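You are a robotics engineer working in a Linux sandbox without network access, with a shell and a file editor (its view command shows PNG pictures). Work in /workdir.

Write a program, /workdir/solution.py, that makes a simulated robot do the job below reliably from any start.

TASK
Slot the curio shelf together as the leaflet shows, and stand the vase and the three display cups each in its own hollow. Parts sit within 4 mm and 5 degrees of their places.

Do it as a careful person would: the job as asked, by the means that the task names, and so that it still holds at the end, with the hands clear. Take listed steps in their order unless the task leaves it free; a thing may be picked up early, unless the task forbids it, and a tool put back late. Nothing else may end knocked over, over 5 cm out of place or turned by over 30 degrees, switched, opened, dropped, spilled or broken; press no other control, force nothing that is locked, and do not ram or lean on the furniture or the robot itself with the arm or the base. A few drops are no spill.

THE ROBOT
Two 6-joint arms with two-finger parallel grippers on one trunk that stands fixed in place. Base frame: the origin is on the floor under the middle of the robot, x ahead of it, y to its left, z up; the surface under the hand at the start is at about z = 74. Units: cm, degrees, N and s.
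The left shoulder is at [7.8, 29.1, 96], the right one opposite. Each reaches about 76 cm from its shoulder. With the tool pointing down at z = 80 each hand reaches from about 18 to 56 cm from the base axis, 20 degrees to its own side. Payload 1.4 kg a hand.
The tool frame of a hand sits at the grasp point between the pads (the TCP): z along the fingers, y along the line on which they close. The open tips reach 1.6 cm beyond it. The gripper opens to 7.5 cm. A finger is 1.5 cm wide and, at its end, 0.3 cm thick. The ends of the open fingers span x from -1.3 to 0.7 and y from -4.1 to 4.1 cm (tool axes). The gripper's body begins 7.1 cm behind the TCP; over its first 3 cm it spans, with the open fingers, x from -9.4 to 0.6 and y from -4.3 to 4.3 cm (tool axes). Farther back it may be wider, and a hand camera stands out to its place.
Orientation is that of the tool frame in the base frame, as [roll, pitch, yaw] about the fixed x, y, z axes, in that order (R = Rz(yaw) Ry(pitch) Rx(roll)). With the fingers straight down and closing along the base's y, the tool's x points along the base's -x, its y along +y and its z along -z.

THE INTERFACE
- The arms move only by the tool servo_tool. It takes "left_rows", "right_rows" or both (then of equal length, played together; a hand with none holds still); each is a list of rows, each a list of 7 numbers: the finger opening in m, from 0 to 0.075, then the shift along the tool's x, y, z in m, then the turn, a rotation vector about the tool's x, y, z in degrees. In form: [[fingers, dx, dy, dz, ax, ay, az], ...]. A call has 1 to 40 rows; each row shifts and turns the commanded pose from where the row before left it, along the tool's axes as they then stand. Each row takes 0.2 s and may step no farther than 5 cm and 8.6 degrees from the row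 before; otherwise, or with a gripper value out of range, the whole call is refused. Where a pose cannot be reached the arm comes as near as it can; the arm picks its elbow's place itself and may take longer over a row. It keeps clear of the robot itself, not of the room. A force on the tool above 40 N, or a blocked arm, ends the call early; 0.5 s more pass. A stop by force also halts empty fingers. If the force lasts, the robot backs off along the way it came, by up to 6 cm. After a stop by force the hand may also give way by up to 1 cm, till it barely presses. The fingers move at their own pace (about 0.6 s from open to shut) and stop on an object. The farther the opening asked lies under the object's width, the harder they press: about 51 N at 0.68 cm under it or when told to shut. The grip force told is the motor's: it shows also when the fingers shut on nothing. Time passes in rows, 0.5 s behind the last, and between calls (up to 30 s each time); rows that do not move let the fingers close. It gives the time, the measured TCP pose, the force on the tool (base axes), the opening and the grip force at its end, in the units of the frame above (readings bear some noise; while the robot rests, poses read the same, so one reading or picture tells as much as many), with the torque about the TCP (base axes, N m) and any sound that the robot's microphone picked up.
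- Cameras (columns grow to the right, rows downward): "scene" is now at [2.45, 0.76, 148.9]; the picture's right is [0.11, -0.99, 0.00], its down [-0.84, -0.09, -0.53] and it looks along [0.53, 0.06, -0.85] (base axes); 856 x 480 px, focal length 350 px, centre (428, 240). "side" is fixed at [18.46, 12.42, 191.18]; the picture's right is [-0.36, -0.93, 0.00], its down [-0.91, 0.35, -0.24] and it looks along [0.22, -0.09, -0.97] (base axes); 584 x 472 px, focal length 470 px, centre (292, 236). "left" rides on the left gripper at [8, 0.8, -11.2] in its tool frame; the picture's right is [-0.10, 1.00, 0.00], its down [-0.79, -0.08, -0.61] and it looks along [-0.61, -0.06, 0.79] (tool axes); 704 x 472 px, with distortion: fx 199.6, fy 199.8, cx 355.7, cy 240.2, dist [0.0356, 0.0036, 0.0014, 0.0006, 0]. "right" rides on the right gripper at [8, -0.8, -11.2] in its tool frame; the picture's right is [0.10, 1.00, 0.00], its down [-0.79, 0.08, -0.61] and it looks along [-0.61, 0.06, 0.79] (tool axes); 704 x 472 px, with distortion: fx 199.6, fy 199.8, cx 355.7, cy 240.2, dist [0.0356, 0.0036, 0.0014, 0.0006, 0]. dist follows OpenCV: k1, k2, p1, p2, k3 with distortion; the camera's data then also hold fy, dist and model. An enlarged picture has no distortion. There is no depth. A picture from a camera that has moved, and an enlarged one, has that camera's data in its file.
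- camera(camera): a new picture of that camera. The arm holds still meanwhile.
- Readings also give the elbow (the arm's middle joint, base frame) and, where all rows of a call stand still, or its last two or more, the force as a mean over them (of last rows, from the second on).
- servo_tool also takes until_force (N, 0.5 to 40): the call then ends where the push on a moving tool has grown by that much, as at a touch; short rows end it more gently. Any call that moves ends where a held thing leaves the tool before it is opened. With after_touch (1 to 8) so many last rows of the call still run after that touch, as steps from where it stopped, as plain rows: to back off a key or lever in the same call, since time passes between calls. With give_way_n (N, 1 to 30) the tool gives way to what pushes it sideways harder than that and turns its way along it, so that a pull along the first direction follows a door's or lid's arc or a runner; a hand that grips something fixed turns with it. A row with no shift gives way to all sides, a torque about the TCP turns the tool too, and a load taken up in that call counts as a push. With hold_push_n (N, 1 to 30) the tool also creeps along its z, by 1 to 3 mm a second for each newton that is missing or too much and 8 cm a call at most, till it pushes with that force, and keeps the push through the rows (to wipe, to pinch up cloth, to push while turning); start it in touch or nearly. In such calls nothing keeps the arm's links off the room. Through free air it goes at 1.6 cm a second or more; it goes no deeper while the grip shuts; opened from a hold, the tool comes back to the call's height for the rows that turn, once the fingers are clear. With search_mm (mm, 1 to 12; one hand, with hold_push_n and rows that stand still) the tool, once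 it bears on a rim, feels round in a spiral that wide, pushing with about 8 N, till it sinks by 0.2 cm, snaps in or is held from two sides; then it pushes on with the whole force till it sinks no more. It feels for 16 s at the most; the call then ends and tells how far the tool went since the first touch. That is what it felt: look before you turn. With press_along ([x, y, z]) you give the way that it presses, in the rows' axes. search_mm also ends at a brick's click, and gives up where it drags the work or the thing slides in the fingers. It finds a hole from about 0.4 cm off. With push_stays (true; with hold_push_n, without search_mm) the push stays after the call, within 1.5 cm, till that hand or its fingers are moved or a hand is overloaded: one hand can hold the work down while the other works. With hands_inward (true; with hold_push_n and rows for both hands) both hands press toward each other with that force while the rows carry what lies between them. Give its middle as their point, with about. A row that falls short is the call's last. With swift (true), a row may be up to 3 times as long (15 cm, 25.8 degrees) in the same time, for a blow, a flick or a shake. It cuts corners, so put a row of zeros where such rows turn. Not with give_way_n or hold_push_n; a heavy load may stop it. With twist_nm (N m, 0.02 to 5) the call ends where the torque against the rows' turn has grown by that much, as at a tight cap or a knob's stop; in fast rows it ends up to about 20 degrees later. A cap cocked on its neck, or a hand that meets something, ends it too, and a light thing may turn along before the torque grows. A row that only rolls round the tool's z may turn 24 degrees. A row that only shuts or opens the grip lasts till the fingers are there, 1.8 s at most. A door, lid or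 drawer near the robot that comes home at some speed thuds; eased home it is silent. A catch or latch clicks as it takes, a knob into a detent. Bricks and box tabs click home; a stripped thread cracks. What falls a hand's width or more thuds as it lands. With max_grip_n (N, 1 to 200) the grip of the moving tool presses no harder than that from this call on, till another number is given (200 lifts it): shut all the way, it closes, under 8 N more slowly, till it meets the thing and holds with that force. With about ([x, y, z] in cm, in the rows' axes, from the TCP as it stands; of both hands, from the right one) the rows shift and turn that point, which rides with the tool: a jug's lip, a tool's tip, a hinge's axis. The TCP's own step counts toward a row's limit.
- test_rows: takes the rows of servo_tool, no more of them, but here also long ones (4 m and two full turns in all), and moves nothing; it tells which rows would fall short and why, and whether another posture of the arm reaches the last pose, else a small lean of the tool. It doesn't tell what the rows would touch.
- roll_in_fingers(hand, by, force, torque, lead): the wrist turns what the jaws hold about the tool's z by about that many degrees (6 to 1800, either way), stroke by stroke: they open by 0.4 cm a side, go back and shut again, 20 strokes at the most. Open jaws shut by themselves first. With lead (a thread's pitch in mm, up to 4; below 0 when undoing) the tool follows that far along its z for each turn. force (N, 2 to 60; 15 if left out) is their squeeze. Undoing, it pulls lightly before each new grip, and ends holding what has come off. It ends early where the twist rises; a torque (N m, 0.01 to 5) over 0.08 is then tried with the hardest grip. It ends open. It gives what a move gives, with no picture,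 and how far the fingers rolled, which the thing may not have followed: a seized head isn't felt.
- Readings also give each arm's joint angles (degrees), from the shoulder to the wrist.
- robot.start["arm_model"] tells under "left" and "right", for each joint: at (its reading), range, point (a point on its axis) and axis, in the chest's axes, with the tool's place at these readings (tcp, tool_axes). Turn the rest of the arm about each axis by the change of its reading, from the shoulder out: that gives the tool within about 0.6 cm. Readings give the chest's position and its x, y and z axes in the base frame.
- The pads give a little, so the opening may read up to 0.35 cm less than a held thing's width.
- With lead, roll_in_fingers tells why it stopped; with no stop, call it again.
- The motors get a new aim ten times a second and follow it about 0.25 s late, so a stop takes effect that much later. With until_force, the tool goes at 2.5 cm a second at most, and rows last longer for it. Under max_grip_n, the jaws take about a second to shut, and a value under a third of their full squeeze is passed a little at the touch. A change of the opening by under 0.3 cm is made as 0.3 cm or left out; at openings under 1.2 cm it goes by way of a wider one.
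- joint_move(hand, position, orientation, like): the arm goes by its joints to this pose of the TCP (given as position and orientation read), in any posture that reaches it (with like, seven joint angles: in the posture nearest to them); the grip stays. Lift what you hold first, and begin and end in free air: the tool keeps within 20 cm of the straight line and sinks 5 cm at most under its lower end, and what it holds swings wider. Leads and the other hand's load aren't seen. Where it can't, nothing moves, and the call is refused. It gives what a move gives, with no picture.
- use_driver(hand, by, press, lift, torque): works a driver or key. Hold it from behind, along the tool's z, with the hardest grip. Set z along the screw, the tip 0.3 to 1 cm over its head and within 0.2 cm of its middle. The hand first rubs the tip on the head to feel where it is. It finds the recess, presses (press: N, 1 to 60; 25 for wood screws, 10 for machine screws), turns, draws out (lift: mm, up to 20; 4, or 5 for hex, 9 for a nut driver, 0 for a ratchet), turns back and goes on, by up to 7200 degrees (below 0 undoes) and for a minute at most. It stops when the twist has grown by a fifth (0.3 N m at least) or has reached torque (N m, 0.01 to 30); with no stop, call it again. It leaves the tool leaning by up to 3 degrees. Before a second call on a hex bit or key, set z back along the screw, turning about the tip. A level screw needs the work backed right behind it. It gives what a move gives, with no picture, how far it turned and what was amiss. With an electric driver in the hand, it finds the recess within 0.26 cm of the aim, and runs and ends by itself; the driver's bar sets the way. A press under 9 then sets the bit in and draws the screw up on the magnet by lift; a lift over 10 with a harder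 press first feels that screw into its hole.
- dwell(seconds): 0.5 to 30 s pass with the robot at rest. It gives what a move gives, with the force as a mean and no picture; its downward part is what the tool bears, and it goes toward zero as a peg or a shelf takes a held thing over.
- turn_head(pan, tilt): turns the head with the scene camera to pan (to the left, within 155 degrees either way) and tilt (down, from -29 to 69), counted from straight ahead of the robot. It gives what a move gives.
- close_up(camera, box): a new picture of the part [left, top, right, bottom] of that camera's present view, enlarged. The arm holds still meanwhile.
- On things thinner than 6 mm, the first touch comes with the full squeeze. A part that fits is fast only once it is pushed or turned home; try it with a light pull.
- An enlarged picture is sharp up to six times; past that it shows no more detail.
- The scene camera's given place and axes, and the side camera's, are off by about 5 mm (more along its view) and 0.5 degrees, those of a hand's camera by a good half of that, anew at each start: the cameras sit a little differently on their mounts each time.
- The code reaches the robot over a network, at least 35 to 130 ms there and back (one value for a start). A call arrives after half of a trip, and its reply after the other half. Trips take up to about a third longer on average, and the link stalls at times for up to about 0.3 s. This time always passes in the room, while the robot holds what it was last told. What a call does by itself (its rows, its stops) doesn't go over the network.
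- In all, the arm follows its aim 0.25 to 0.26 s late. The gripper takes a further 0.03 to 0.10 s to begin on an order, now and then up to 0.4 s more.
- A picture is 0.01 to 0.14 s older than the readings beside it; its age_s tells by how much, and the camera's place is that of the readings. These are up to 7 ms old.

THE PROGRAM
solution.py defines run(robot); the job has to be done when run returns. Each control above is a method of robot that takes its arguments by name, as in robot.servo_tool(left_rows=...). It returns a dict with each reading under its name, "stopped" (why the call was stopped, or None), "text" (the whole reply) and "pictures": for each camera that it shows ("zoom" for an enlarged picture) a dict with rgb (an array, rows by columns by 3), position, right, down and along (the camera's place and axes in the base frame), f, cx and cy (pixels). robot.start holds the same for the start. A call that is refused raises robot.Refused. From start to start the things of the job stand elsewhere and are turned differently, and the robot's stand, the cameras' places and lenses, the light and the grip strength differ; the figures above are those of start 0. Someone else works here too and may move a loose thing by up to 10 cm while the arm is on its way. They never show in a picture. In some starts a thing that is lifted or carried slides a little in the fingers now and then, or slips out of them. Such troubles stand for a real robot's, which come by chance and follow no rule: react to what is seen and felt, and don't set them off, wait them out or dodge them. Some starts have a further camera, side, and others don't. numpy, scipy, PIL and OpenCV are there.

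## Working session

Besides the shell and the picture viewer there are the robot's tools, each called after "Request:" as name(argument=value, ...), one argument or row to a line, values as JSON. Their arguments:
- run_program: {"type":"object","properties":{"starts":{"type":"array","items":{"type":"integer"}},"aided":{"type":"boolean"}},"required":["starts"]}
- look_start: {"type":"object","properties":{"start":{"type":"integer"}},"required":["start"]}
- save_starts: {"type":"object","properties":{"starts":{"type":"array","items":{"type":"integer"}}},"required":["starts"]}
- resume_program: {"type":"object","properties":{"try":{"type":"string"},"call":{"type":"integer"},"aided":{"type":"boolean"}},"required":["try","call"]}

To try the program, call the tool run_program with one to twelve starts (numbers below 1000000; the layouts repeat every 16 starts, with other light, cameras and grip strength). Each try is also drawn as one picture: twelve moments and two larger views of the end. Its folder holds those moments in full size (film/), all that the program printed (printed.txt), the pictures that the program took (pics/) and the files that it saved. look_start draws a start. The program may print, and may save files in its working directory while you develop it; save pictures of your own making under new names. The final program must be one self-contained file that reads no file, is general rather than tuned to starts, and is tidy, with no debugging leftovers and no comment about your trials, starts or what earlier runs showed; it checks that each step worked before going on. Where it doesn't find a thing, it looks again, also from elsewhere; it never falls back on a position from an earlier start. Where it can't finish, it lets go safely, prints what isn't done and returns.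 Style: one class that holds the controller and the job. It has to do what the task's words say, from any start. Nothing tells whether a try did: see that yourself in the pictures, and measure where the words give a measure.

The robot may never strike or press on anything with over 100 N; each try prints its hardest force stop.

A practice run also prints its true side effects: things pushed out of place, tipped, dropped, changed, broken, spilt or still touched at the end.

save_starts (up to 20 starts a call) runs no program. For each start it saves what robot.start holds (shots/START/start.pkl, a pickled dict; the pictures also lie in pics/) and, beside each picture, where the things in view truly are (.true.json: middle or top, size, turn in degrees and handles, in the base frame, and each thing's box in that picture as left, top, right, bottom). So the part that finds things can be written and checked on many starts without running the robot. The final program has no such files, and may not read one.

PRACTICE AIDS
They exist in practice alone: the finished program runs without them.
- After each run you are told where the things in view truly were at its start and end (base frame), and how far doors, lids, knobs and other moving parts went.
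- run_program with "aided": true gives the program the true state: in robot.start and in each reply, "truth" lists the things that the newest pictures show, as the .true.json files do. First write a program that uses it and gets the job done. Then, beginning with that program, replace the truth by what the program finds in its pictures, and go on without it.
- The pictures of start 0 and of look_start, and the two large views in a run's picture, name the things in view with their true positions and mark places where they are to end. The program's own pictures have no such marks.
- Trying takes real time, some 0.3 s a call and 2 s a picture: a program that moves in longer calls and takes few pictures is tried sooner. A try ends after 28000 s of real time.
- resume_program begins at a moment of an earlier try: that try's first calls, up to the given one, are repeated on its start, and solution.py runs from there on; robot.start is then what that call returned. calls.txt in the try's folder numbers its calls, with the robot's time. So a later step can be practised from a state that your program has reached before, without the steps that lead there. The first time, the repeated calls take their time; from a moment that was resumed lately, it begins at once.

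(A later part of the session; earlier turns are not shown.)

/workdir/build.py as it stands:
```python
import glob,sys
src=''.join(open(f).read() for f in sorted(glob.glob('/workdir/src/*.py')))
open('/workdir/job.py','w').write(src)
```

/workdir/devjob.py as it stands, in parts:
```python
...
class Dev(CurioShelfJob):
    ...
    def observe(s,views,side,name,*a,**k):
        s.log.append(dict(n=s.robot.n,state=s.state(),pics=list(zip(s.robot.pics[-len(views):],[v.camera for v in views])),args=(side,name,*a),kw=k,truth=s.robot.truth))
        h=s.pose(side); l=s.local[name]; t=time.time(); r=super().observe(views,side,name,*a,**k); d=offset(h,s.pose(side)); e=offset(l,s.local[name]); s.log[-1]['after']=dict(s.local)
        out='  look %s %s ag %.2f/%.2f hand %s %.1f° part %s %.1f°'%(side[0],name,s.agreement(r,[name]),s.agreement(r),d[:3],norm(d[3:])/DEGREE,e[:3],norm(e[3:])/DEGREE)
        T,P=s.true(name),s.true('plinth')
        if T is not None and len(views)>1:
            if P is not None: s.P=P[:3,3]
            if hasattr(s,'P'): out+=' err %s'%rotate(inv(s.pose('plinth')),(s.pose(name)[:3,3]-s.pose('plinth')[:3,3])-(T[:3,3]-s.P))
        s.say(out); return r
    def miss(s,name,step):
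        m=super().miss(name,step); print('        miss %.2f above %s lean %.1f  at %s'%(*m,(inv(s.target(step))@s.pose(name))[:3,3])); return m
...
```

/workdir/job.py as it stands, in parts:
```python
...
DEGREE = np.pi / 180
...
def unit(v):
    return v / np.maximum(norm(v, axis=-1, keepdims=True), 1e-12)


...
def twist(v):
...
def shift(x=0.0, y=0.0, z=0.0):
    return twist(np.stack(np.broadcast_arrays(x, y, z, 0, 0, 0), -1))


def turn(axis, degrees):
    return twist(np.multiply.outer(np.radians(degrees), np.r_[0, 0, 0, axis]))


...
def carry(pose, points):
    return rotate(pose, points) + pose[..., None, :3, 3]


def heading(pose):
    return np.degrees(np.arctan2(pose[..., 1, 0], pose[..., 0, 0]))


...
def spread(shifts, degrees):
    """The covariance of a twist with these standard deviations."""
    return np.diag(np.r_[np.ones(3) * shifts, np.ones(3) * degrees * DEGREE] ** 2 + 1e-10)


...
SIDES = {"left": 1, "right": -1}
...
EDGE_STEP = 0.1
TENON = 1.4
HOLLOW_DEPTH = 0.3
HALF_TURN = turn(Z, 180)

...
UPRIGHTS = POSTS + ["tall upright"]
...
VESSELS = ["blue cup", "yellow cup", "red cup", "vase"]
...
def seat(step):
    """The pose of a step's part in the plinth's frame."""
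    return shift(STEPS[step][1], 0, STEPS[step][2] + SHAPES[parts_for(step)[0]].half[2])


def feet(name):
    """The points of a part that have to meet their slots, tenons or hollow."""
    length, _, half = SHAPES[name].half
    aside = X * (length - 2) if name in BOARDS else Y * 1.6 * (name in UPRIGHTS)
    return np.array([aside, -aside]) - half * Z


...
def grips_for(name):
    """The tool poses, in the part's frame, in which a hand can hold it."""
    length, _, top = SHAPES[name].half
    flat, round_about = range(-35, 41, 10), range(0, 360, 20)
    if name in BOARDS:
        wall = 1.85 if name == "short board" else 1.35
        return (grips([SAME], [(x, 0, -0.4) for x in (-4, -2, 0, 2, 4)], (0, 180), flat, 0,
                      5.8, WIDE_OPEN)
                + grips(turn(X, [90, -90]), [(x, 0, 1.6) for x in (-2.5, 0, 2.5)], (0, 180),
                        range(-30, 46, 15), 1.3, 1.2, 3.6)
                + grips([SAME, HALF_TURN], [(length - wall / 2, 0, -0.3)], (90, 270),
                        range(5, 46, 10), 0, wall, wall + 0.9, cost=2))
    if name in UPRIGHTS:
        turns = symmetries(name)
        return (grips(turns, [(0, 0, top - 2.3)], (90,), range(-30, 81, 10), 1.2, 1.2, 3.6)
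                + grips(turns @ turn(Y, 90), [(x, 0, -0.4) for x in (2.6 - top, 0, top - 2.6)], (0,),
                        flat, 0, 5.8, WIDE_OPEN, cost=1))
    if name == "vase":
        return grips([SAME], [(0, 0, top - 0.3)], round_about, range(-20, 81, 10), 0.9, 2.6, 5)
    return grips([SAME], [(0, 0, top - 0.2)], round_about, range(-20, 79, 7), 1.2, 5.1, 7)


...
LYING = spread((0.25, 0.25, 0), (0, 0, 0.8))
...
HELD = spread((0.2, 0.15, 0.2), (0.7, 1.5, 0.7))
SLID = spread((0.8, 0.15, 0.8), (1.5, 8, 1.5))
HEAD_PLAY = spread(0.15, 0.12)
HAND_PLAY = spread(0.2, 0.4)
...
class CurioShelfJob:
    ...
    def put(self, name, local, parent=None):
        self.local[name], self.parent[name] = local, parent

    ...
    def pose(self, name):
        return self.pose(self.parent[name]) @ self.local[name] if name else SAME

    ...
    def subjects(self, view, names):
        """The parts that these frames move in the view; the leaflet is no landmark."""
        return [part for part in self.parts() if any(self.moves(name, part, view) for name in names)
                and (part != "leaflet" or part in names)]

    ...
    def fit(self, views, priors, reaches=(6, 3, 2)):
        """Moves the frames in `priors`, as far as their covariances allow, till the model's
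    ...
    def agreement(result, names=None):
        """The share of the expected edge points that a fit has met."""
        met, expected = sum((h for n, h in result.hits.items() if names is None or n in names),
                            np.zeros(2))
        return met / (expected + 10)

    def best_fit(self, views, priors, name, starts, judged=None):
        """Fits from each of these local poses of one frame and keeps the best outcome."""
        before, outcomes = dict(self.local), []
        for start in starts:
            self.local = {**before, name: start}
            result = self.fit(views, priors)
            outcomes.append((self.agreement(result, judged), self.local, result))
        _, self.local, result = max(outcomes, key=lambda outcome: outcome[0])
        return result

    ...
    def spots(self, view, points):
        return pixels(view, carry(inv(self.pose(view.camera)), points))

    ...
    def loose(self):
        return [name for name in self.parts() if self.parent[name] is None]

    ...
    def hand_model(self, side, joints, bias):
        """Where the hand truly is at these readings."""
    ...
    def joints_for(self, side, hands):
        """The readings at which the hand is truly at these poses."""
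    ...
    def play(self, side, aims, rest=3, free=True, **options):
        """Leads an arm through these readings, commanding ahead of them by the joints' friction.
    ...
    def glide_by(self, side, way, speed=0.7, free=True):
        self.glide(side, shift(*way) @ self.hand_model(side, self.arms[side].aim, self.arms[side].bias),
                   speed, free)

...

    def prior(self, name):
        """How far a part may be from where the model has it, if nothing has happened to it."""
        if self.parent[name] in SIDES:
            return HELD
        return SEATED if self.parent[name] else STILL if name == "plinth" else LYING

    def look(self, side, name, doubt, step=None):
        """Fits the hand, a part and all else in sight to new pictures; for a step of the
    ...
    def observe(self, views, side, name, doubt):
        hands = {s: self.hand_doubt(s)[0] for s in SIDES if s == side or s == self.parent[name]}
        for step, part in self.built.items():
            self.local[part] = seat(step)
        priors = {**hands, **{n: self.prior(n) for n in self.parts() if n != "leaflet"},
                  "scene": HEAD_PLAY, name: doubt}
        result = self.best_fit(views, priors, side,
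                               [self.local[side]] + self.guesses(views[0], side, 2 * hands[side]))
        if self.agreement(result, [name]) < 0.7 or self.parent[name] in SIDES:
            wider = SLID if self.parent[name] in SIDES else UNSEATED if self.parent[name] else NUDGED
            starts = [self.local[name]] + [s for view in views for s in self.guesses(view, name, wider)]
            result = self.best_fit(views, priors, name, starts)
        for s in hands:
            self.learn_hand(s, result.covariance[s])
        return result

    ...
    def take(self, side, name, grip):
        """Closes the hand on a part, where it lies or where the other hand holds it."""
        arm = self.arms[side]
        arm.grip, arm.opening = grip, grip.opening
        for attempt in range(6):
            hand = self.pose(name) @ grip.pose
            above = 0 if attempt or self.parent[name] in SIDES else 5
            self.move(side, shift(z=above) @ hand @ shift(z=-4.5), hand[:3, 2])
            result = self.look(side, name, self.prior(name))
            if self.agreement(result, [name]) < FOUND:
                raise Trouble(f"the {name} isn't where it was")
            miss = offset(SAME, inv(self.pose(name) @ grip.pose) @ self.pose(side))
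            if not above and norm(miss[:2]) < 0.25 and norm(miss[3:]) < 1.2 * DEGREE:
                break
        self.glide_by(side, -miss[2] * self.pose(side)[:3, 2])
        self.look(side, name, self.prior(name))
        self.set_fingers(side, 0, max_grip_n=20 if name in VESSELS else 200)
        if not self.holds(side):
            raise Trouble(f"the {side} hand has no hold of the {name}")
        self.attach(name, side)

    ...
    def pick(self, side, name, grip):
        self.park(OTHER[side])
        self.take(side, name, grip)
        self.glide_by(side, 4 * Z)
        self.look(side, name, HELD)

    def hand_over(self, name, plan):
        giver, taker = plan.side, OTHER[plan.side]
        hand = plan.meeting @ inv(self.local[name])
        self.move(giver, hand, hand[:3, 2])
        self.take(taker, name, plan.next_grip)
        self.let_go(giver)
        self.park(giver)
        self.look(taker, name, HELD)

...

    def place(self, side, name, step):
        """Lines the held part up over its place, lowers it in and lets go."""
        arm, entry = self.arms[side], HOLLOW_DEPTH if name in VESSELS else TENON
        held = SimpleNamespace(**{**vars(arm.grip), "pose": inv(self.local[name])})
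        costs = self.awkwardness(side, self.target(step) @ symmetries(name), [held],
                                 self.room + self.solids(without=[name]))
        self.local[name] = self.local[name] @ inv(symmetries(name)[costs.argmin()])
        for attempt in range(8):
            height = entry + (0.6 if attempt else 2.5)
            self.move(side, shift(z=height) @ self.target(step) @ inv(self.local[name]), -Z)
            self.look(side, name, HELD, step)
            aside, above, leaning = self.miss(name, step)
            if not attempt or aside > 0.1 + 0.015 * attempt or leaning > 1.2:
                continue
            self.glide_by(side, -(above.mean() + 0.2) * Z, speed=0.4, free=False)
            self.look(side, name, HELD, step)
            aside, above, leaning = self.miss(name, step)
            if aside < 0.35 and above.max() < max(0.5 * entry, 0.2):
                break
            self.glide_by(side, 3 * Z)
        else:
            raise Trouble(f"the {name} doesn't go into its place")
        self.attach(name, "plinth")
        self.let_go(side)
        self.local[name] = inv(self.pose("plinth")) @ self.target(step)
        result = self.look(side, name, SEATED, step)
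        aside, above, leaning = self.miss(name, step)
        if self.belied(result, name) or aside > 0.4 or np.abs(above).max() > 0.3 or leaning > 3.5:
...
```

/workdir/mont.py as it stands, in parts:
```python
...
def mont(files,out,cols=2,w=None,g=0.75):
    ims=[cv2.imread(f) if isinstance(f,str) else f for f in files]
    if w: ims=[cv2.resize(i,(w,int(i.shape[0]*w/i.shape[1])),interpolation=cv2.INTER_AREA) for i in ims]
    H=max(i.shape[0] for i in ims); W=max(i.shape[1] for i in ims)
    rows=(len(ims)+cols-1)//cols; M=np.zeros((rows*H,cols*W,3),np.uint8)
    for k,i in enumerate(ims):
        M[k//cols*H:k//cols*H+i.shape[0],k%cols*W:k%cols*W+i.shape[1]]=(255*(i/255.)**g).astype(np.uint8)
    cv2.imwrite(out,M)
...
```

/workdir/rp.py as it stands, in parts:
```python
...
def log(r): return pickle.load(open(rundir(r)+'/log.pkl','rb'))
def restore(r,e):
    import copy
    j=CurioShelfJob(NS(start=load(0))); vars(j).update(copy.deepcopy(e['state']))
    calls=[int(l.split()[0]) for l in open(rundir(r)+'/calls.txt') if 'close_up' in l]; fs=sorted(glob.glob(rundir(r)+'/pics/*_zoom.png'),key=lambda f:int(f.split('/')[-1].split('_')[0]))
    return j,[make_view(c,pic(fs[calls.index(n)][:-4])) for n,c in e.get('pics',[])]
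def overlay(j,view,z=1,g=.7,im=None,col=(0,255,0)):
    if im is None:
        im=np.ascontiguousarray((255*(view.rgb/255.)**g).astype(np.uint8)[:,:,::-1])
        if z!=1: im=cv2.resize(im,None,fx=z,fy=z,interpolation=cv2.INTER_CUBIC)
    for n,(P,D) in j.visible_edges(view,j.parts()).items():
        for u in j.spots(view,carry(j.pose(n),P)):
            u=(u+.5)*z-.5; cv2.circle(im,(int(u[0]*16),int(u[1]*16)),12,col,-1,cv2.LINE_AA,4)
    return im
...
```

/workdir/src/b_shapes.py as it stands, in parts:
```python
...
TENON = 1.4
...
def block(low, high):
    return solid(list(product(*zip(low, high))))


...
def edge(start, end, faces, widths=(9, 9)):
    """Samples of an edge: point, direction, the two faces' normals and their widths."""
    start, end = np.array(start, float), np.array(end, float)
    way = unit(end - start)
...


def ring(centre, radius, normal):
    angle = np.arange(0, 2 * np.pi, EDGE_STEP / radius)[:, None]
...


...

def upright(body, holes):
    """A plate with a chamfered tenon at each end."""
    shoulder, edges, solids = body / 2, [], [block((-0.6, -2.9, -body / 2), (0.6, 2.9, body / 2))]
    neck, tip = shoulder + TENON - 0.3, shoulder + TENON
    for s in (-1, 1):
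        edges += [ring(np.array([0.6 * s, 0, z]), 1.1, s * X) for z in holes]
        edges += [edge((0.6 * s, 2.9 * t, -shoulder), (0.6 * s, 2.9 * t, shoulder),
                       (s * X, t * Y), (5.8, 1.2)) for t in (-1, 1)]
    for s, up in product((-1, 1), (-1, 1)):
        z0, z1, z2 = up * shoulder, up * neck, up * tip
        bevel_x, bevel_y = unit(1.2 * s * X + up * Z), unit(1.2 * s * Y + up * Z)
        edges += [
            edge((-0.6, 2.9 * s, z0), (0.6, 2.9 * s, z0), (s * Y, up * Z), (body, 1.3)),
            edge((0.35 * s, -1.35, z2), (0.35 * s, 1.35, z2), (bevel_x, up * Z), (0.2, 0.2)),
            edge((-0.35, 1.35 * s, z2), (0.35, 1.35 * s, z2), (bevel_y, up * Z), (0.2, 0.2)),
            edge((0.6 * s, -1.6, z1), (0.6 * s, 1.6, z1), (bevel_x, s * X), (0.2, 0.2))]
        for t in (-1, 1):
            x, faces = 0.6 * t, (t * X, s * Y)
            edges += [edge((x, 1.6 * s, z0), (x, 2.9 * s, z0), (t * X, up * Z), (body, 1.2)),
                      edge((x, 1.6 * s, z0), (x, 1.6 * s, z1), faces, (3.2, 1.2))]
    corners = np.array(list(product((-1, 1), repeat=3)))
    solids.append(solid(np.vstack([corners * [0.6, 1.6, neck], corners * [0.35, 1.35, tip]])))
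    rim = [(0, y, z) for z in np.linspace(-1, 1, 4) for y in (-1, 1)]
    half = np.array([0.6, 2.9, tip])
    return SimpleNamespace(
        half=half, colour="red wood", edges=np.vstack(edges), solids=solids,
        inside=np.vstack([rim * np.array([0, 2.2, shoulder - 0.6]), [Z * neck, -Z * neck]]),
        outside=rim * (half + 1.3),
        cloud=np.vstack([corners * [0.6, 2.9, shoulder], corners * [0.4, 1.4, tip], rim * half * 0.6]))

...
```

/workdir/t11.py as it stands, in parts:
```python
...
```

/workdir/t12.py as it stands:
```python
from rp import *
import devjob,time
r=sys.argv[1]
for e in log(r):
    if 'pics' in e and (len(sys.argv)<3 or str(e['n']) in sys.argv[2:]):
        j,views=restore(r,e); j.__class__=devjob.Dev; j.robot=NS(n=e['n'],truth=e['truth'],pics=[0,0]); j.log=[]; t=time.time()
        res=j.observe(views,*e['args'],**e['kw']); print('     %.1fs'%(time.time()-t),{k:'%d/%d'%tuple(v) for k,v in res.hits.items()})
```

View /workdir/v/a.png

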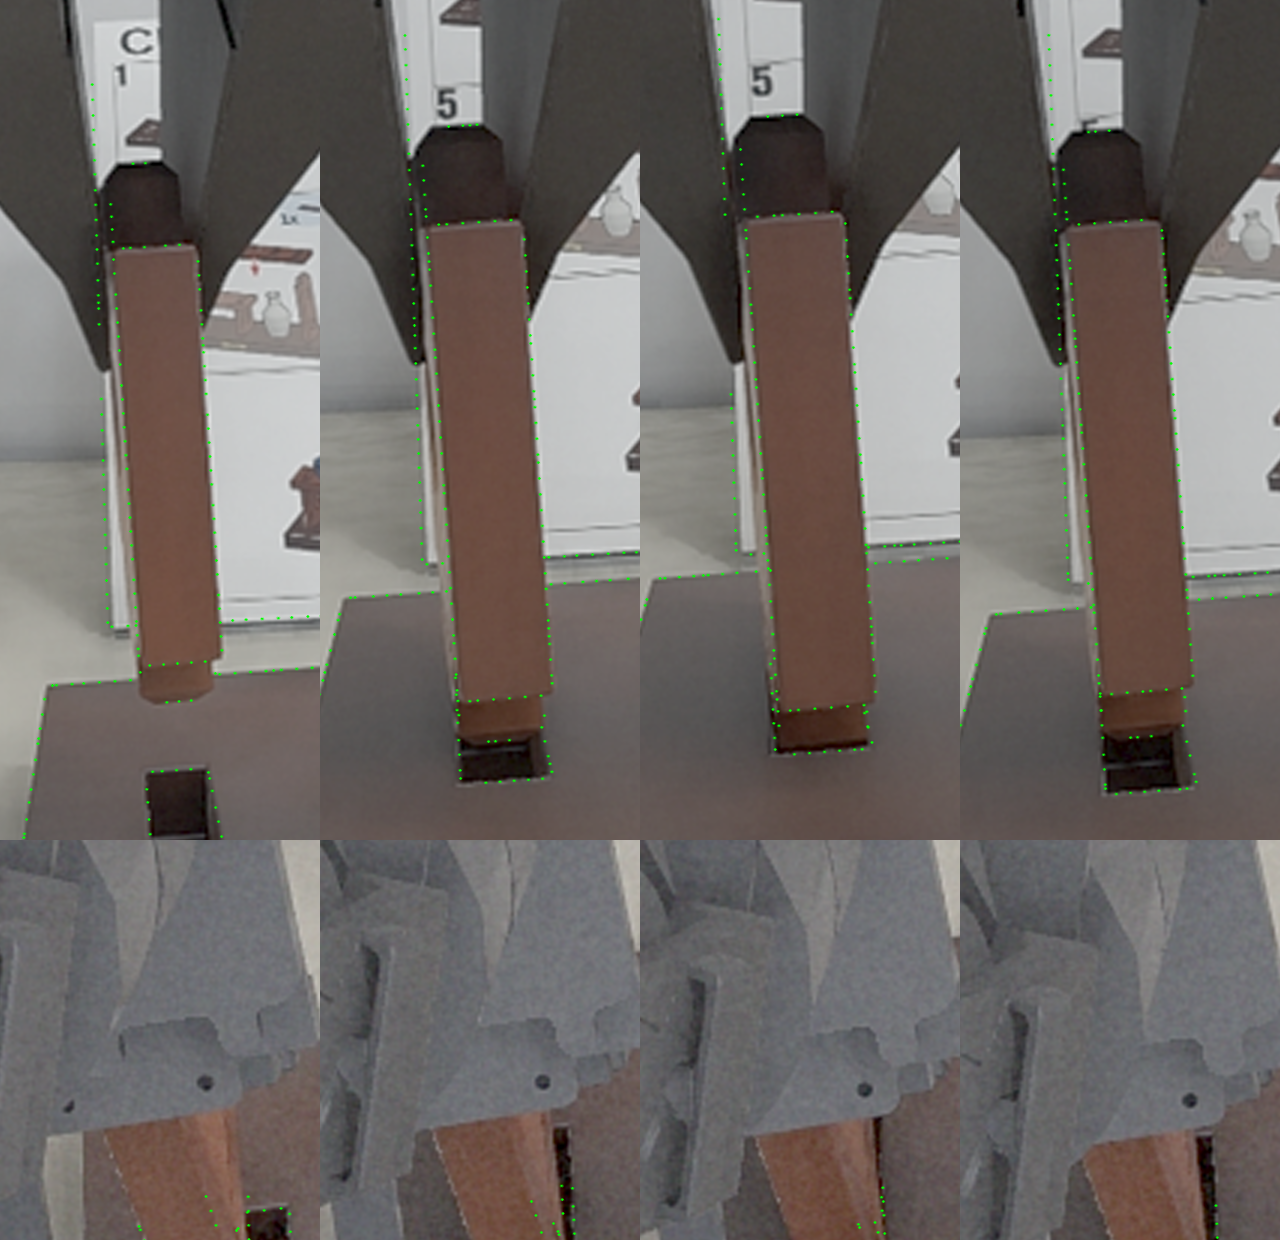

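```bash
cd /workdir && cat > sub.py <<'E'
def sub(f,a,b,c=1):
    f=f if '/' in f or f.endswith('.py') else __import__('glob').glob('/workdir/src/%s_*'%f)[0]
    s=open(f).read(); assert s.count(a)>=1,(f,a); assert c==0 or s.count(a)==1,('many',f,a); open(f,'w').write(s.replace(a,b))
E
python - <<'E'
from sub import sub
sub('e','''SLID = spread((0.8, 0.15, 0.8), (1.5, 8, 1.5))''','''PINCHED = spread((0.2, 0.1, 0.2), (0.2, 1.5, 0.2))
SLID = spread((0.8, 0, 0.8), (0, 8, 0))''')
sub('e','''    def best_fit(self, views, priors, name, starts, judged=None):
        """Fits from each of these local poses of one frame and keeps the best outcome."""
        before, outcomes = dict(self.local), []
        for start in starts:
            self.local = {**before, name: start}
            result = self.fit(views, priors)
            outcomes.append((self.agreement(result, judged), self.local, result))
''','''    def best_fit(self, views, priors, name, starts, favour=0.0):
        """Fits from each of these local poses of one frame and keeps the outcome that meets
        the most of what the frame moves; the first start is favoured."""
        before, outcomes = dict(self.local), []
        judged = self.subjects(views[0], [name])
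        for start in starts:
            self.local = {**before, name: start}
            result = self.fit(views, priors)
            outcomes.append((self.agreement(result, judged) + favour * (not outcomes), self.local, result))
''')
sub('h','''        if self.parent[name] in SIDES:
            return HELD
''','''        if self.parent[name] in SIDES:
            return PINCHED if self.pinched(name) else HELD
''')
sub('h','''    def prior(self, name):''','''    def pinched(self, name):
        """Whether a hand holds the part by its two flat faces, which lays them on the pads."""
        return self.parent[name] in SIDES and self.arms[self.parent[name]].grip.width == THICKNESS

    def prior(self, name):''')
sub('h','''            self.local[part] = seat(step)
''','''            self.local[part] = seat(step)
        if self.pinched(name):
            normal = self.local[name][:3, 0 if name in UPRIGHTS else 2]
            self.local[name] = twist([0, 0, 0, *np.cross(normal, Y * np.sign(normal[1]))]) @ self.local[name]
''')
sub('h','''            result = self.best_fit(views, priors, name, starts)''','''            result = self.best_fit(views, priors, name, starts, favour=0.08)''')
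sub('h','self.look(side, name, HELD','self.look(side, name, self.prior(name)',0)
sub('h','self.look(taker, name, HELD','self.look(taker, name, self.prior(name)')
sub('b','TENON = 1.4\n','TENON = 1.4\nTHICKNESS = 1.2\n')
sub('b','1.3, 1.2, 3.6)','1.3, THICKNESS, 3.6)')
sub('b','1.2, 1.2, 3.6)','1.2, THICKNESS, 3.6)')
sub('h','''            self.glide_by(side, -(above.mean() + 0.2) * Z, speed=0.4, free=False)
            self.look(side, name, self.prior(name), step)
            aside, above, leaning = self.miss(name, step)
            if aside < 0.35 and above.max() < max(0.5 * entry, 0.2):
                break
''','''            self.glide_by(side, -(above.mean() + 0.25) * Z, speed=0.4, free=False)
            if self.is_down(side, name, step):
                break
            self.wiggle(side, name)
            if self.is_down(side, name, step):
                break
''')
sub('h','''    def place(self''','''    def is_down(self, side, name, step):
        self.look(side, name, self.prior(name), step)
        aside, above, _ = self.miss(name, step)
        return aside < 0.45 and above.max() < (0.2 if name in VESSELS else 0.5)

    def wiggle(self, side, name):
        """Works a part that sticks a little to and fro while the arm keeps bearing on it."""
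        arm, points = self.arms[side], carry(self.pose(name), feet(name))
        phase = np.linspace(0, 6 * np.pi, 31)
        yaw = 0.3 / max(norm(points[0] - points[1]), 6) * np.sin(2 * phase / 3)
        sway = 0.25 * np.sqrt(np.abs(np.sin(phase / 6))) * [np.cos(phase), np.sin(phase)]
        pivot = shift(*points.mean(0))
        line = self.joints_for(side, pivot @ shift(*sway) @ turn(Z, yaw / DEGREE) @ inv(pivot)
                               @ self.hand_model(side, arm.aim, arm.bias))
        self.play(side, line + arm.aim - line[0], free=False)

    def place(self''')
sub('devjob.py',"-(T[:3,3]-s.P))\n","-(T[:3,3]-s.P))\n            if P is not None and name not in VESSELS: out+=' yaw %.1f'%((heading(inv(s.pose('plinth'))@s.pose(name))-heading(inv(P)@T)+90)%180-90)\n")
sub('t12.py',"res=j.observe(views,*e['args'],**e['kw']); print('     %.1fs'%(time.time()-t),{k:'%d/%d'%tuple(v) for k,v in res.hits.items()})","a=e['args']; res=j.observe(views,a[0],a[1],j.prior(a[1]) if j.parent[a[1]] in SIDES else a[2])")
E
python t12.py 014 19 22 25 28 31 48 51 55 90; python t12.py 013 17 20 23 26 29
```

```text
[19 43s]   look l short upright 5 ag 0.73/0.83 hand [-0.14 -0.13 -0.09] 0.0° part [-0.06 -0.06 -0.04] 0.4°
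[22 51s]   look l short upright 5 ag 0.82/0.91 hand [-0.27  0.24  0.51] 1.3° part [0.01 0.13 0.01] 2.6° err [-0.    0.11 -0.04] yaw -0.2
[25 56s]   look l short upright 5 ag 0.85/0.91 hand [0.1  0.02 0.05] 0.0° part [ 0.01  0.14 -0.03] 2.8° err [-0.03  0.18 -0.02] yaw -0.5
[28 61s]   look l short upright 5 ag 0.83/0.92 hand [-0.   -0.04 -0.04] 0.1° part [-0.02  0.12  0.02] 2.5° err [ 0.04  0.21 -0.07] yaw -0.4
[31 65s]   look l short upright 5 ag 0.71/0.90 hand [0.03 0.   0.05] 0.1° part [-0.    0.13 -0.02] 2.4° err [-0.06  0.2   0.  ] yaw 0.4
[48 96s]   look l short upright 5 ag 0.78/0.92 hand [-0.03 -0.06 -0.03] 0.1° part [-0.04  0.12  0.  ] 2.5° err [ 0.02  0.23 -0.1 ] yaw 0.6
[51 100s]   look l short upright 5 ag 0.70/0.85 hand [0.09 0.07 0.13] 0.2° part [-0.01  0.13  0.01] 2.4° err [-0.08  0.25 -0.04] yaw 0.4
[55 107s]   look l short upright 5 ag 0.73/0.90 hand [-0.06  0.02 -0.09] 0.1° part [-0.01  0.12  0.  ] 2.4° err [ 0.02  0.24 -0.07] yaw 0.4
[90 170s]   look l short upright 5 ag 0.75/0.92 hand [ 0.01 -0.06  0.02] 0.1° part [-0.01  0.11  0.  ] 2.2° err [-0.03  0.19 -0.06] yaw 0.1
[17 40s]   look l short upright 5 ag 0.77/0.82 hand [-0.11 -0.1  -0.11] 0.1° part [ 0.01 -0.1  -0.06] 0.9°
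[20 48s]   look l short upright 5 ag 0.80/0.91 hand [-0.35  0.05  0.48] 1.2° part [ 0.02  0.03 -0.  ] 1.2° err [-0.    0.08  0.03] yaw 0.5
[23 53s]   look l short upright 5 ag 0.78/0.94 hand [ 0.04  0.12 -0.11] 0.3° part [-0.01  0.02  0.  ] 0.5° err [-0.03  0.16  0.  ] yaw 0.1
[26 58s]   look l short upright 5 ag 0.79/0.93 hand [ 0.05 -0.06  0.04] 0.1° part [ 0.01  0.02 -0.  ] 0.6° err [ 0.02  0.08 -0.03] yaw 0.3
[29 61s]   look l short upright 5 ag 0.74/0.85 hand [ 0.16  0.08 -0.06] 0.2° part [ 0.03  0.03 -0.03] 0.7° err [-0.05  0.19 -0.04] yaw 0.5
```

```bash
cd /workdir && cat > t13.py <<'E'
from rp import *
ims=[]
for r,n in (('013',33),('013',29),('014',31)):
  for e in log(r):
    if 'pics' in e and e['n']==n:
        j,views=restore(r,e); j.local=e['after']; name=e['args'][1]
        j.put(name,shift(z=1.1*(r=='014'))@seat(0),'plinth')
        res=j.fit(views,{'left':HAND_PLAY,'scene':HEAD_PLAY,**{k:LYING for k in j.loose() if k not in('leaflet','plinth')}})
        for v,z,dz in zip(views,(3,6),(0,-3)):
            im=overlay(j,v,z=z,g=.55); c=j.spots(v,j.pose(name)[None,:3,3]+dz*Z)[0]*z
            x,y=int(c[0]),int(c[1]); im=im[max(y-400,0):y+420,max(x-130,0):x+130]; ims.append(np.ascontiguousarray(im if v.camera=='scene' else im[::-1,::-1]))
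mont(ims,'v/a.png',cols=6,g=1)
E
python t13.py
```

```text
(no output)
```

View /workdir/v/a.png

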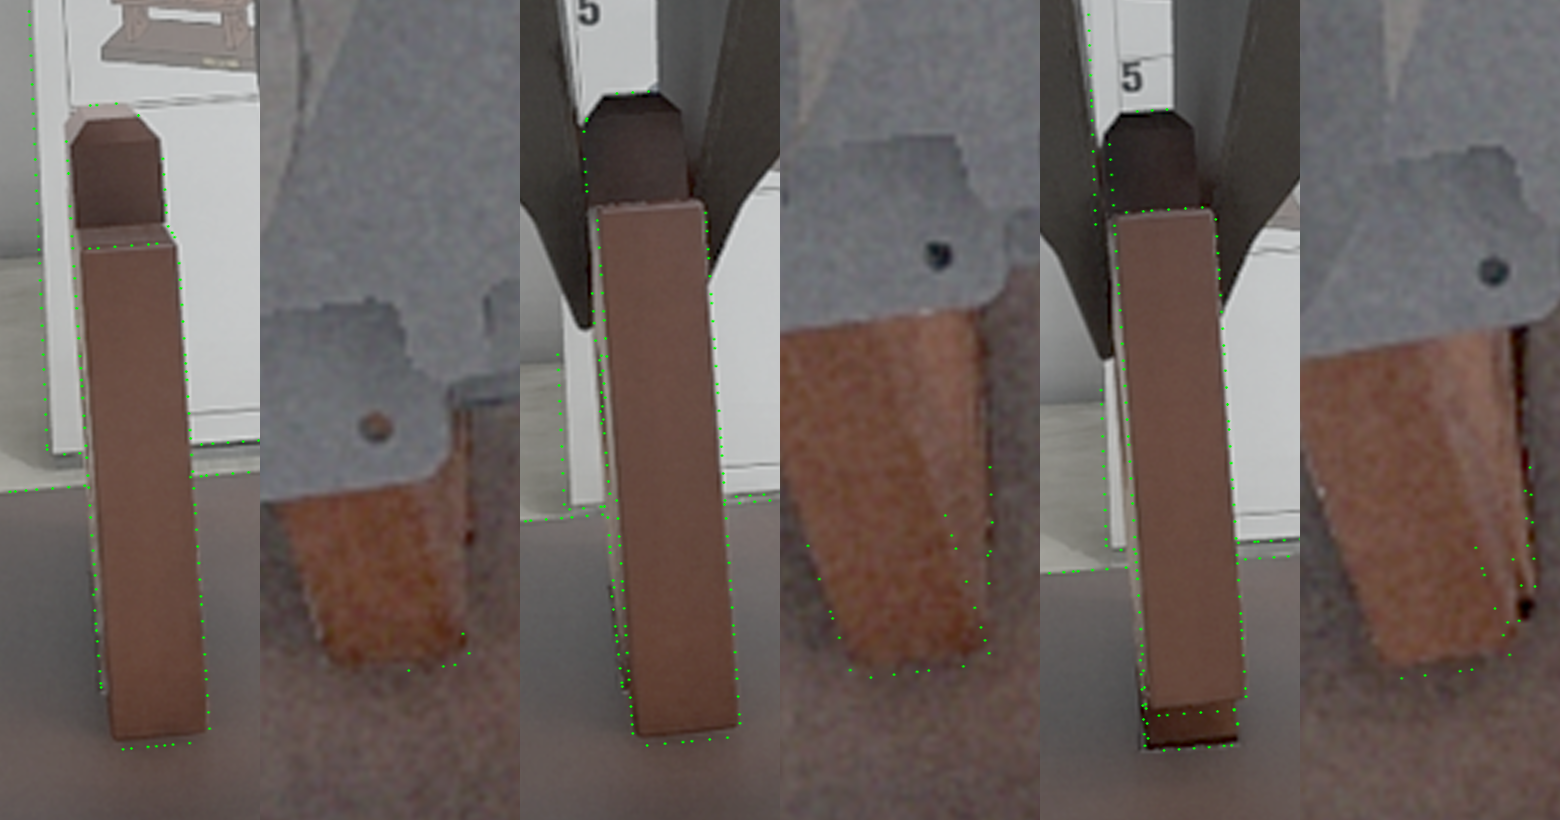

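```bash
cd /workdir && python - <<'E'
from sub import sub
s=open('src/b_shapes.py').read()
i=s.index('def upright('); j=s.index('    corners = np.array(list(product((-1, 1), repeat=3)))')
s=s[:i]+'''def upright(body, holes):
    """A plate with rounded edges and a chamfered tenon at each end."""
    shoulder, edges, solids = body / 2, [], [block((-0.6, -2.9, -body / 2), (0.6, 2.9, body / 2))]
    neck, tip = shoulder + TENON - 0.3, shoulder + TENON
    face, side, end = np.array([0.6, 2.9, shoulder]) - ROUNDING
    for s in (-1, 1):
        edges += [ring(np.array([0.6 * s, 0, z]), 1.1, s * X) for z in holes]
        edges += [edge((face * s, side * t, -end), (face * s, side * t, end),
                       (s * X, t * Y), (5.8, 1.2)) for t in (-1, 1)]
    for s, up in product((-1, 1), (-1, 1)):
        z0, z1, z2 = up * end, up * neck, up * tip
        bevel_x, bevel_y = unit(1.2 * s * X + up * Z), unit(1.2 * s * Y + up * Z)
        edges += [
            edge((-face, side * s, z0), (face, side * s, z0), (s * Y, up * Z), (body, 1.3)),
            edge((0.35 * s, -1.35, z2), (0.35 * s, 1.35, z2), (bevel_x, up * Z), (0.2, 0.2)),
            edge((-0.35, 1.35 * s, z2), (0.35, 1.35 * s, z2), (bevel_y, up * Z), (0.2, 0.2)),
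            edge((0.6 * s, -1.6, z1), (0.6 * s, 1.6, z1), (bevel_x, s * X), (0.2, 0.2))]
        for t in (-1, 1):
            x, faces = face * t, (t * X, s * Y)
            edges += [edge((x, 1.6 * s, z0), (x, side * s, z0), (t * X, up * Z), (body, 1.2)),
                      edge((x, 1.6 * s, z0), (x, 1.6 * s, z1), faces, (3.2, 1.2))]
'''+s[j:]
s=s.replace('THICKNESS = 1.2\n','THICKNESS = 1.2\nROUNDING = np.array([0.02, 0.05, 0.07])\n')
open('src/b_shapes.py','w').write(s)
E
python t12.py 014 22 28 31 48 51; python t12.py 013 20 23 26 29
```

```text
[22 51s]   look l short upright 5 ag 0.81/0.91 hand [-0.27  0.24  0.51] 1.3° part [ 0.09  0.13 -0.1 ] 2.7° err [ 0.   -0.02 -0.03] yaw -0.1
[28 61s]   look l short upright 5 ag 0.72/0.91 hand [-0.   -0.04 -0.04] 0.1° part [ 0.07  0.14 -0.12] 2.6° err [ 0.04  0.04 -0.05] yaw -0.3
[31 65s]   look l short upright 5 ag 0.74/0.90 hand [ 0.03 -0.    0.05] 0.1° part [ 0.11  0.14 -0.14] 2.4° err [-0.06  0.03 -0.01] yaw 0.4
[48 96s]   look l short upright 5 ag 0.82/0.92 hand [-0.04 -0.06 -0.03] 0.1° part [ 0.04  0.12 -0.16] 3.4° err [ 0.02  0.06 -0.07] yaw 0.6
[51 100s]   look l short upright 5 ag 0.77/0.86 hand [0.09 0.07 0.13] 0.2° part [ 0.13  0.14 -0.17] 2.5° err [-0.08  0.02 -0.05] yaw 0.4
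[20 48s]   look l short upright 5 ag 0.83/0.91 hand [-0.35  0.05  0.48] 1.2° part [ 0.1   0.04 -0.12] 0.7° err [-0.01 -0.06  0.05] yaw 0.6
[23 53s]   look l short upright 5 ag 0.78/0.94 hand [ 0.04  0.11 -0.11] 0.3° part [ 0.09  0.02 -0.11] 0.7° err [-0.03  0.    0.  ] yaw 0.2
[26 58s]   look l short upright 5 ag 0.82/0.94 hand [ 0.05 -0.06  0.04] 0.1° part [ 0.09  0.02 -0.12] 1.0° err [ 0.02 -0.06 -0.01] yaw 0.3
[29 61s]   look l short upright 5 ag 0.73/0.85 hand [ 0.16  0.08 -0.06] 0.2° part [ 0.09  0.03 -0.11] 0.6° err [-0.04  0.09 -0.05] yaw 0.5
```

Request:
run_program(
  starts=[2],
  aided=true,
)

```text
start 2: the program ran to its end; ended at 1083 s after 543 calls; force stops 0; side effects: none; picture: runs/015_start2/film.png
truly, at the start (base frame, cm): shelf plinth middle [56.1, 6.8, 75.3], turned -81.0 degrees; short upright middle [41.9, -15.8, 79.0], turned -91.0 degrees; short upright middle [41.8, -21.8, 79.0], turned -91.0 degrees; short upright middle [41.6, -27.8, 79.0], turned -91.0 degrees; short upright middle [51.5, -16.0, 79.0], turned -91.0 degrees; short upright middle [51.4, -22.0, 79.0], turned -91.0 degrees; tall upright middle [51.2, -28.0, 82.6], turned -91.0 degrees; medium shelf board middle [29.2, 16.7, 74.6], turned -89.0 degrees; display cup middle [36.3, 38.1, 75.5], turned -69.0 degrees; long shelf board middle [41.6, 12.4, 74.6], turned -85.0 degrees; display cup middle [69.0, 32.7, 75.5], turned 167.0 degrees; short shelf board middle [31.2, -10.5, 74.6], turned -102.0 degrees; display cup middle [65.3, 43.3, 75.5], turned -31.0 degrees; bud vase middle [46.7, 33.2, 78.8], turned 48.0 degrees; drip pan middle [46.5, -41.5, 75.1], turned 0.0 degrees; notched bearer middle [46.5, -52.2, 75.0], turned 0.0 degrees
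truly, at the end (base frame, cm): shelf plinth middle [56.1, 6.8, 75.3], turned -81.0 degrees; short upright middle [54.1, 20.2, 79.6], turned -81.0 degrees; short upright middle [55.4, 12.3, 86.8], turned -81.0 degrees; short upright middle [57.6, -1.9, 94.0], turned -82.0 degrees; short upright middle [56.2, 6.3, 79.6], turned -81.0 degrees; short upright middle [56.1, 8.0, 94.0], turned -82.0 degrees; tall upright middle [58.2, -6.5, 83.2], turned -81.0 degrees; medium shelf board middle [55.2, 13.3, 83.2], turned -81.0 degrees; display cup middle [54.8, 16.5, 85.0], turned -165.0 degrees; long shelf board middle [56.8, 2.9, 90.4], turned -82.0 degrees; display cup middle [56.8, 3.1, 92.2], turned 144.0 degrees; short shelf board middle [56.8, 3.0, 97.6], turned -81.0 degrees; display cup middle [56.7, 3.1, 99.4], turned -70.0 degrees; bud vase middle [57.2, 0.0, 81.0], turned 64.0 degrees
[542 1078s]   look l red cup ag 0.57/0.80 hand [0.15 0.15 0.03] 0.2° part [-0.09 -0.21  0.02] 1.4° err [-0.03 -0.27 -0.03]
        miss 0.23 above [0.02 0.02] lean 0.4  at [-0.1  -0.22  0.02]
[542 1078s]   placed; real 1992s robot 1811s
[543 1083s] END real 1999s
```

View /workdir/runs/015_start2/film.png

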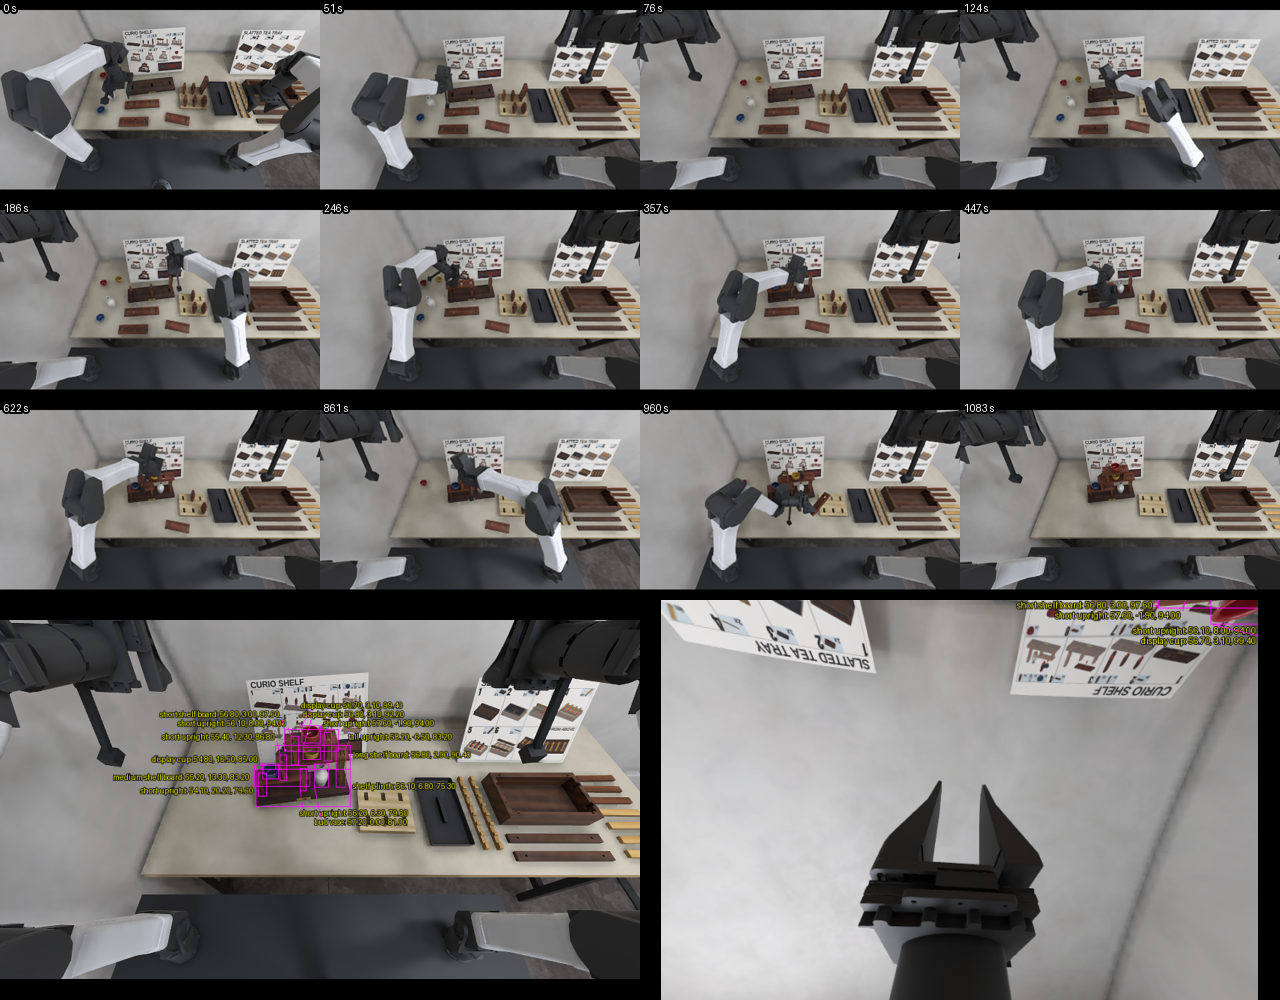

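```bash
cd /workdir; cp -r src src_v1; grep -v "look \|miss" runs/015_start2/log.txt | cut -c1-190; grep -c look runs/015_start2/log.txt
```

```text
[8 10s] TAKE left short upright 5 w 1.2 at [0.   0.52 2.1 ] q [ 61.  59.  63.  27. 131.  48.]
[17 40s]   width 1.12 51.1
[19 43s] PLACE left short upright 5 0
[35 70s]   placed; real 117s robot 103s
[40 76s] TAKE right short upright 4 w 1.2 at [0.   0.52 2.1 ] q [ 22.  30. 121. -19. 108.  15.]
[47 95s]   width 1.12 51.3
[49 98s] PLACE right short upright 4 1
[77 146s]   placed; real 251s robot 229s
[82 153s] TAKE right tall upright w 1.2 at [0.   0.52 5.79] q [  3.  16. 115.   7.  92.   4.]
[91 175s]   width 1.16 50.2
[93 178s] PLACE right tall upright 2
[109 209s]   placed; real 376s robot 345s
[114 215s] TAKE left medium board w 5.8 at [-3.    0.    1.31] q [ 10.  19. 144.  12.  55. -74.]
[121 235s]   width 5.68 50.7
[123 239s] PLACE left medium board 3
[136 262s]   placed; real 470s robot 431s
[141 267s] TAKE left blue cup w 5.1 at [-0.09 -0.48  1.44] q [ -7.  23. 130.  18. 116.  70.]
[150 292s]   width 4.95 18.9
[152 295s] PLACE left blue cup 4
[165 319s]   placed; real 575s robot 528s
[170 325s] TAKE left vase w 2.6 at [-0.55  0.46  4.74] q [-17.  22. 123.   2.  51. -39.]
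[177 345s]   width 2.61 18.1
[179 348s] PLACE left vase 5
[192 371s]   placed; real 669s robot 614s
[197 378s] TAKE left short upright 3 w 5.8 at [1.43 0.   2.39] q [ 45.  59.  76.  -9.  48. -21.]
[204 399s]   width 5.68 51.0
[206 402s] PLACE left short upright 3 6
[222 430s]   placed; real 774s robot 711s
[227 436s] TAKE left long board w 5.8 at [3.49 0.   1.33] q [ 29.  43.  96.  34.  77. -53.]
[234 456s]   width 5.74 50.9
[236 459s] HANDOVER long board [ 29.74 -13.68 102.95] cost 4.8
[237 468s] TAKE right long board w 1.2 at [-2.14 -1.9   0.  ] q [  68.  -30.  131.   47.  122. -100.]
[245 490s]   width 1.16 51.0
[249 499s] PLACE right long board 7
[271 542s]   placed; real 967s robot 890s
[276 549s] TAKE left yellow cup w 5.1 at [-0.52  0.    1.25] q [-4. 64. 68.  0. 84. -2.]
[283 569s]   width 4.88 19.6
[285 572s] PLACE left yellow cup 8
Setback: the yellow cup doesn't go into its place.
[322 643s] PLACE left yellow cup 8
Setback: the yellow cup doesn't go into its place.
[352 702s] PLACE left yellow cup 8
Setback: the yellow cup doesn't sit right.
[378 748s] TAKE left yellow cup w 5.1 at [-0.26 -0.45  1.25] q [29. 33. 84. 15. 96.  8.]
   ** call 385 display cup at [55.5  3.9 92.5] 146.0 nearest known [56.1  3.7 92.5]
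[385 768s]   width 4.82 19.5
[387 771s] PLACE left yellow cup 8
[403 796s]   placed; real 1369s robot 1242s
[408 802s] TAKE right short upright 2 w 1.2 at [0.   0.52 2.01] q [ 15.  26. 137. -44. 102.  10.]
[417 825s]   width 1.12 51.1
[419 828s] PLACE right short upright 2 9
[438 862s]   placed; real 1491s robot 1351s
[443 867s] TAKE right short upright 1 w 1.2 at [0.   0.52 2.1 ] q [  6.   8. 154. -33.  95.   5.]
[452 891s]   width 1.12 51.0
[454 894s] PLACE right short upright 1 10
[470 923s]   placed; real 1629s robot 1478s
[475 929s] TAKE left short board w 5.8 at [ 5.   -0.    1.31] q [ 46.  41. 104.  16.  60. -48.]
[482 949s]   width 5.68 50.8
[484 952s] HANDOVER short board [ 38.93 -11.21  88.54] cost 4.3
[485 960s] TAKE right short board w 1.2 at [0.36 1.9  0.  ] q [ 30.  -7. 148. -14.  99.  58.]
[492 978s]   width 1.16 50.8
[496 987s] PLACE right short board 11
[512 1017s]   placed; real 1860s robot 1690s
[517 1024s] TAKE left red cup w 5.1 at [-0.49 -0.18  1.25] q [-11.  58.  79.  -5.  95.   8.]
[524 1044s]   width 4.88 19.9
[526 1048s] PLACE left red cup 12
[542 1078s]   placed; real 1992s robot 1811s
[543 1083s] END real 1999s
162
```

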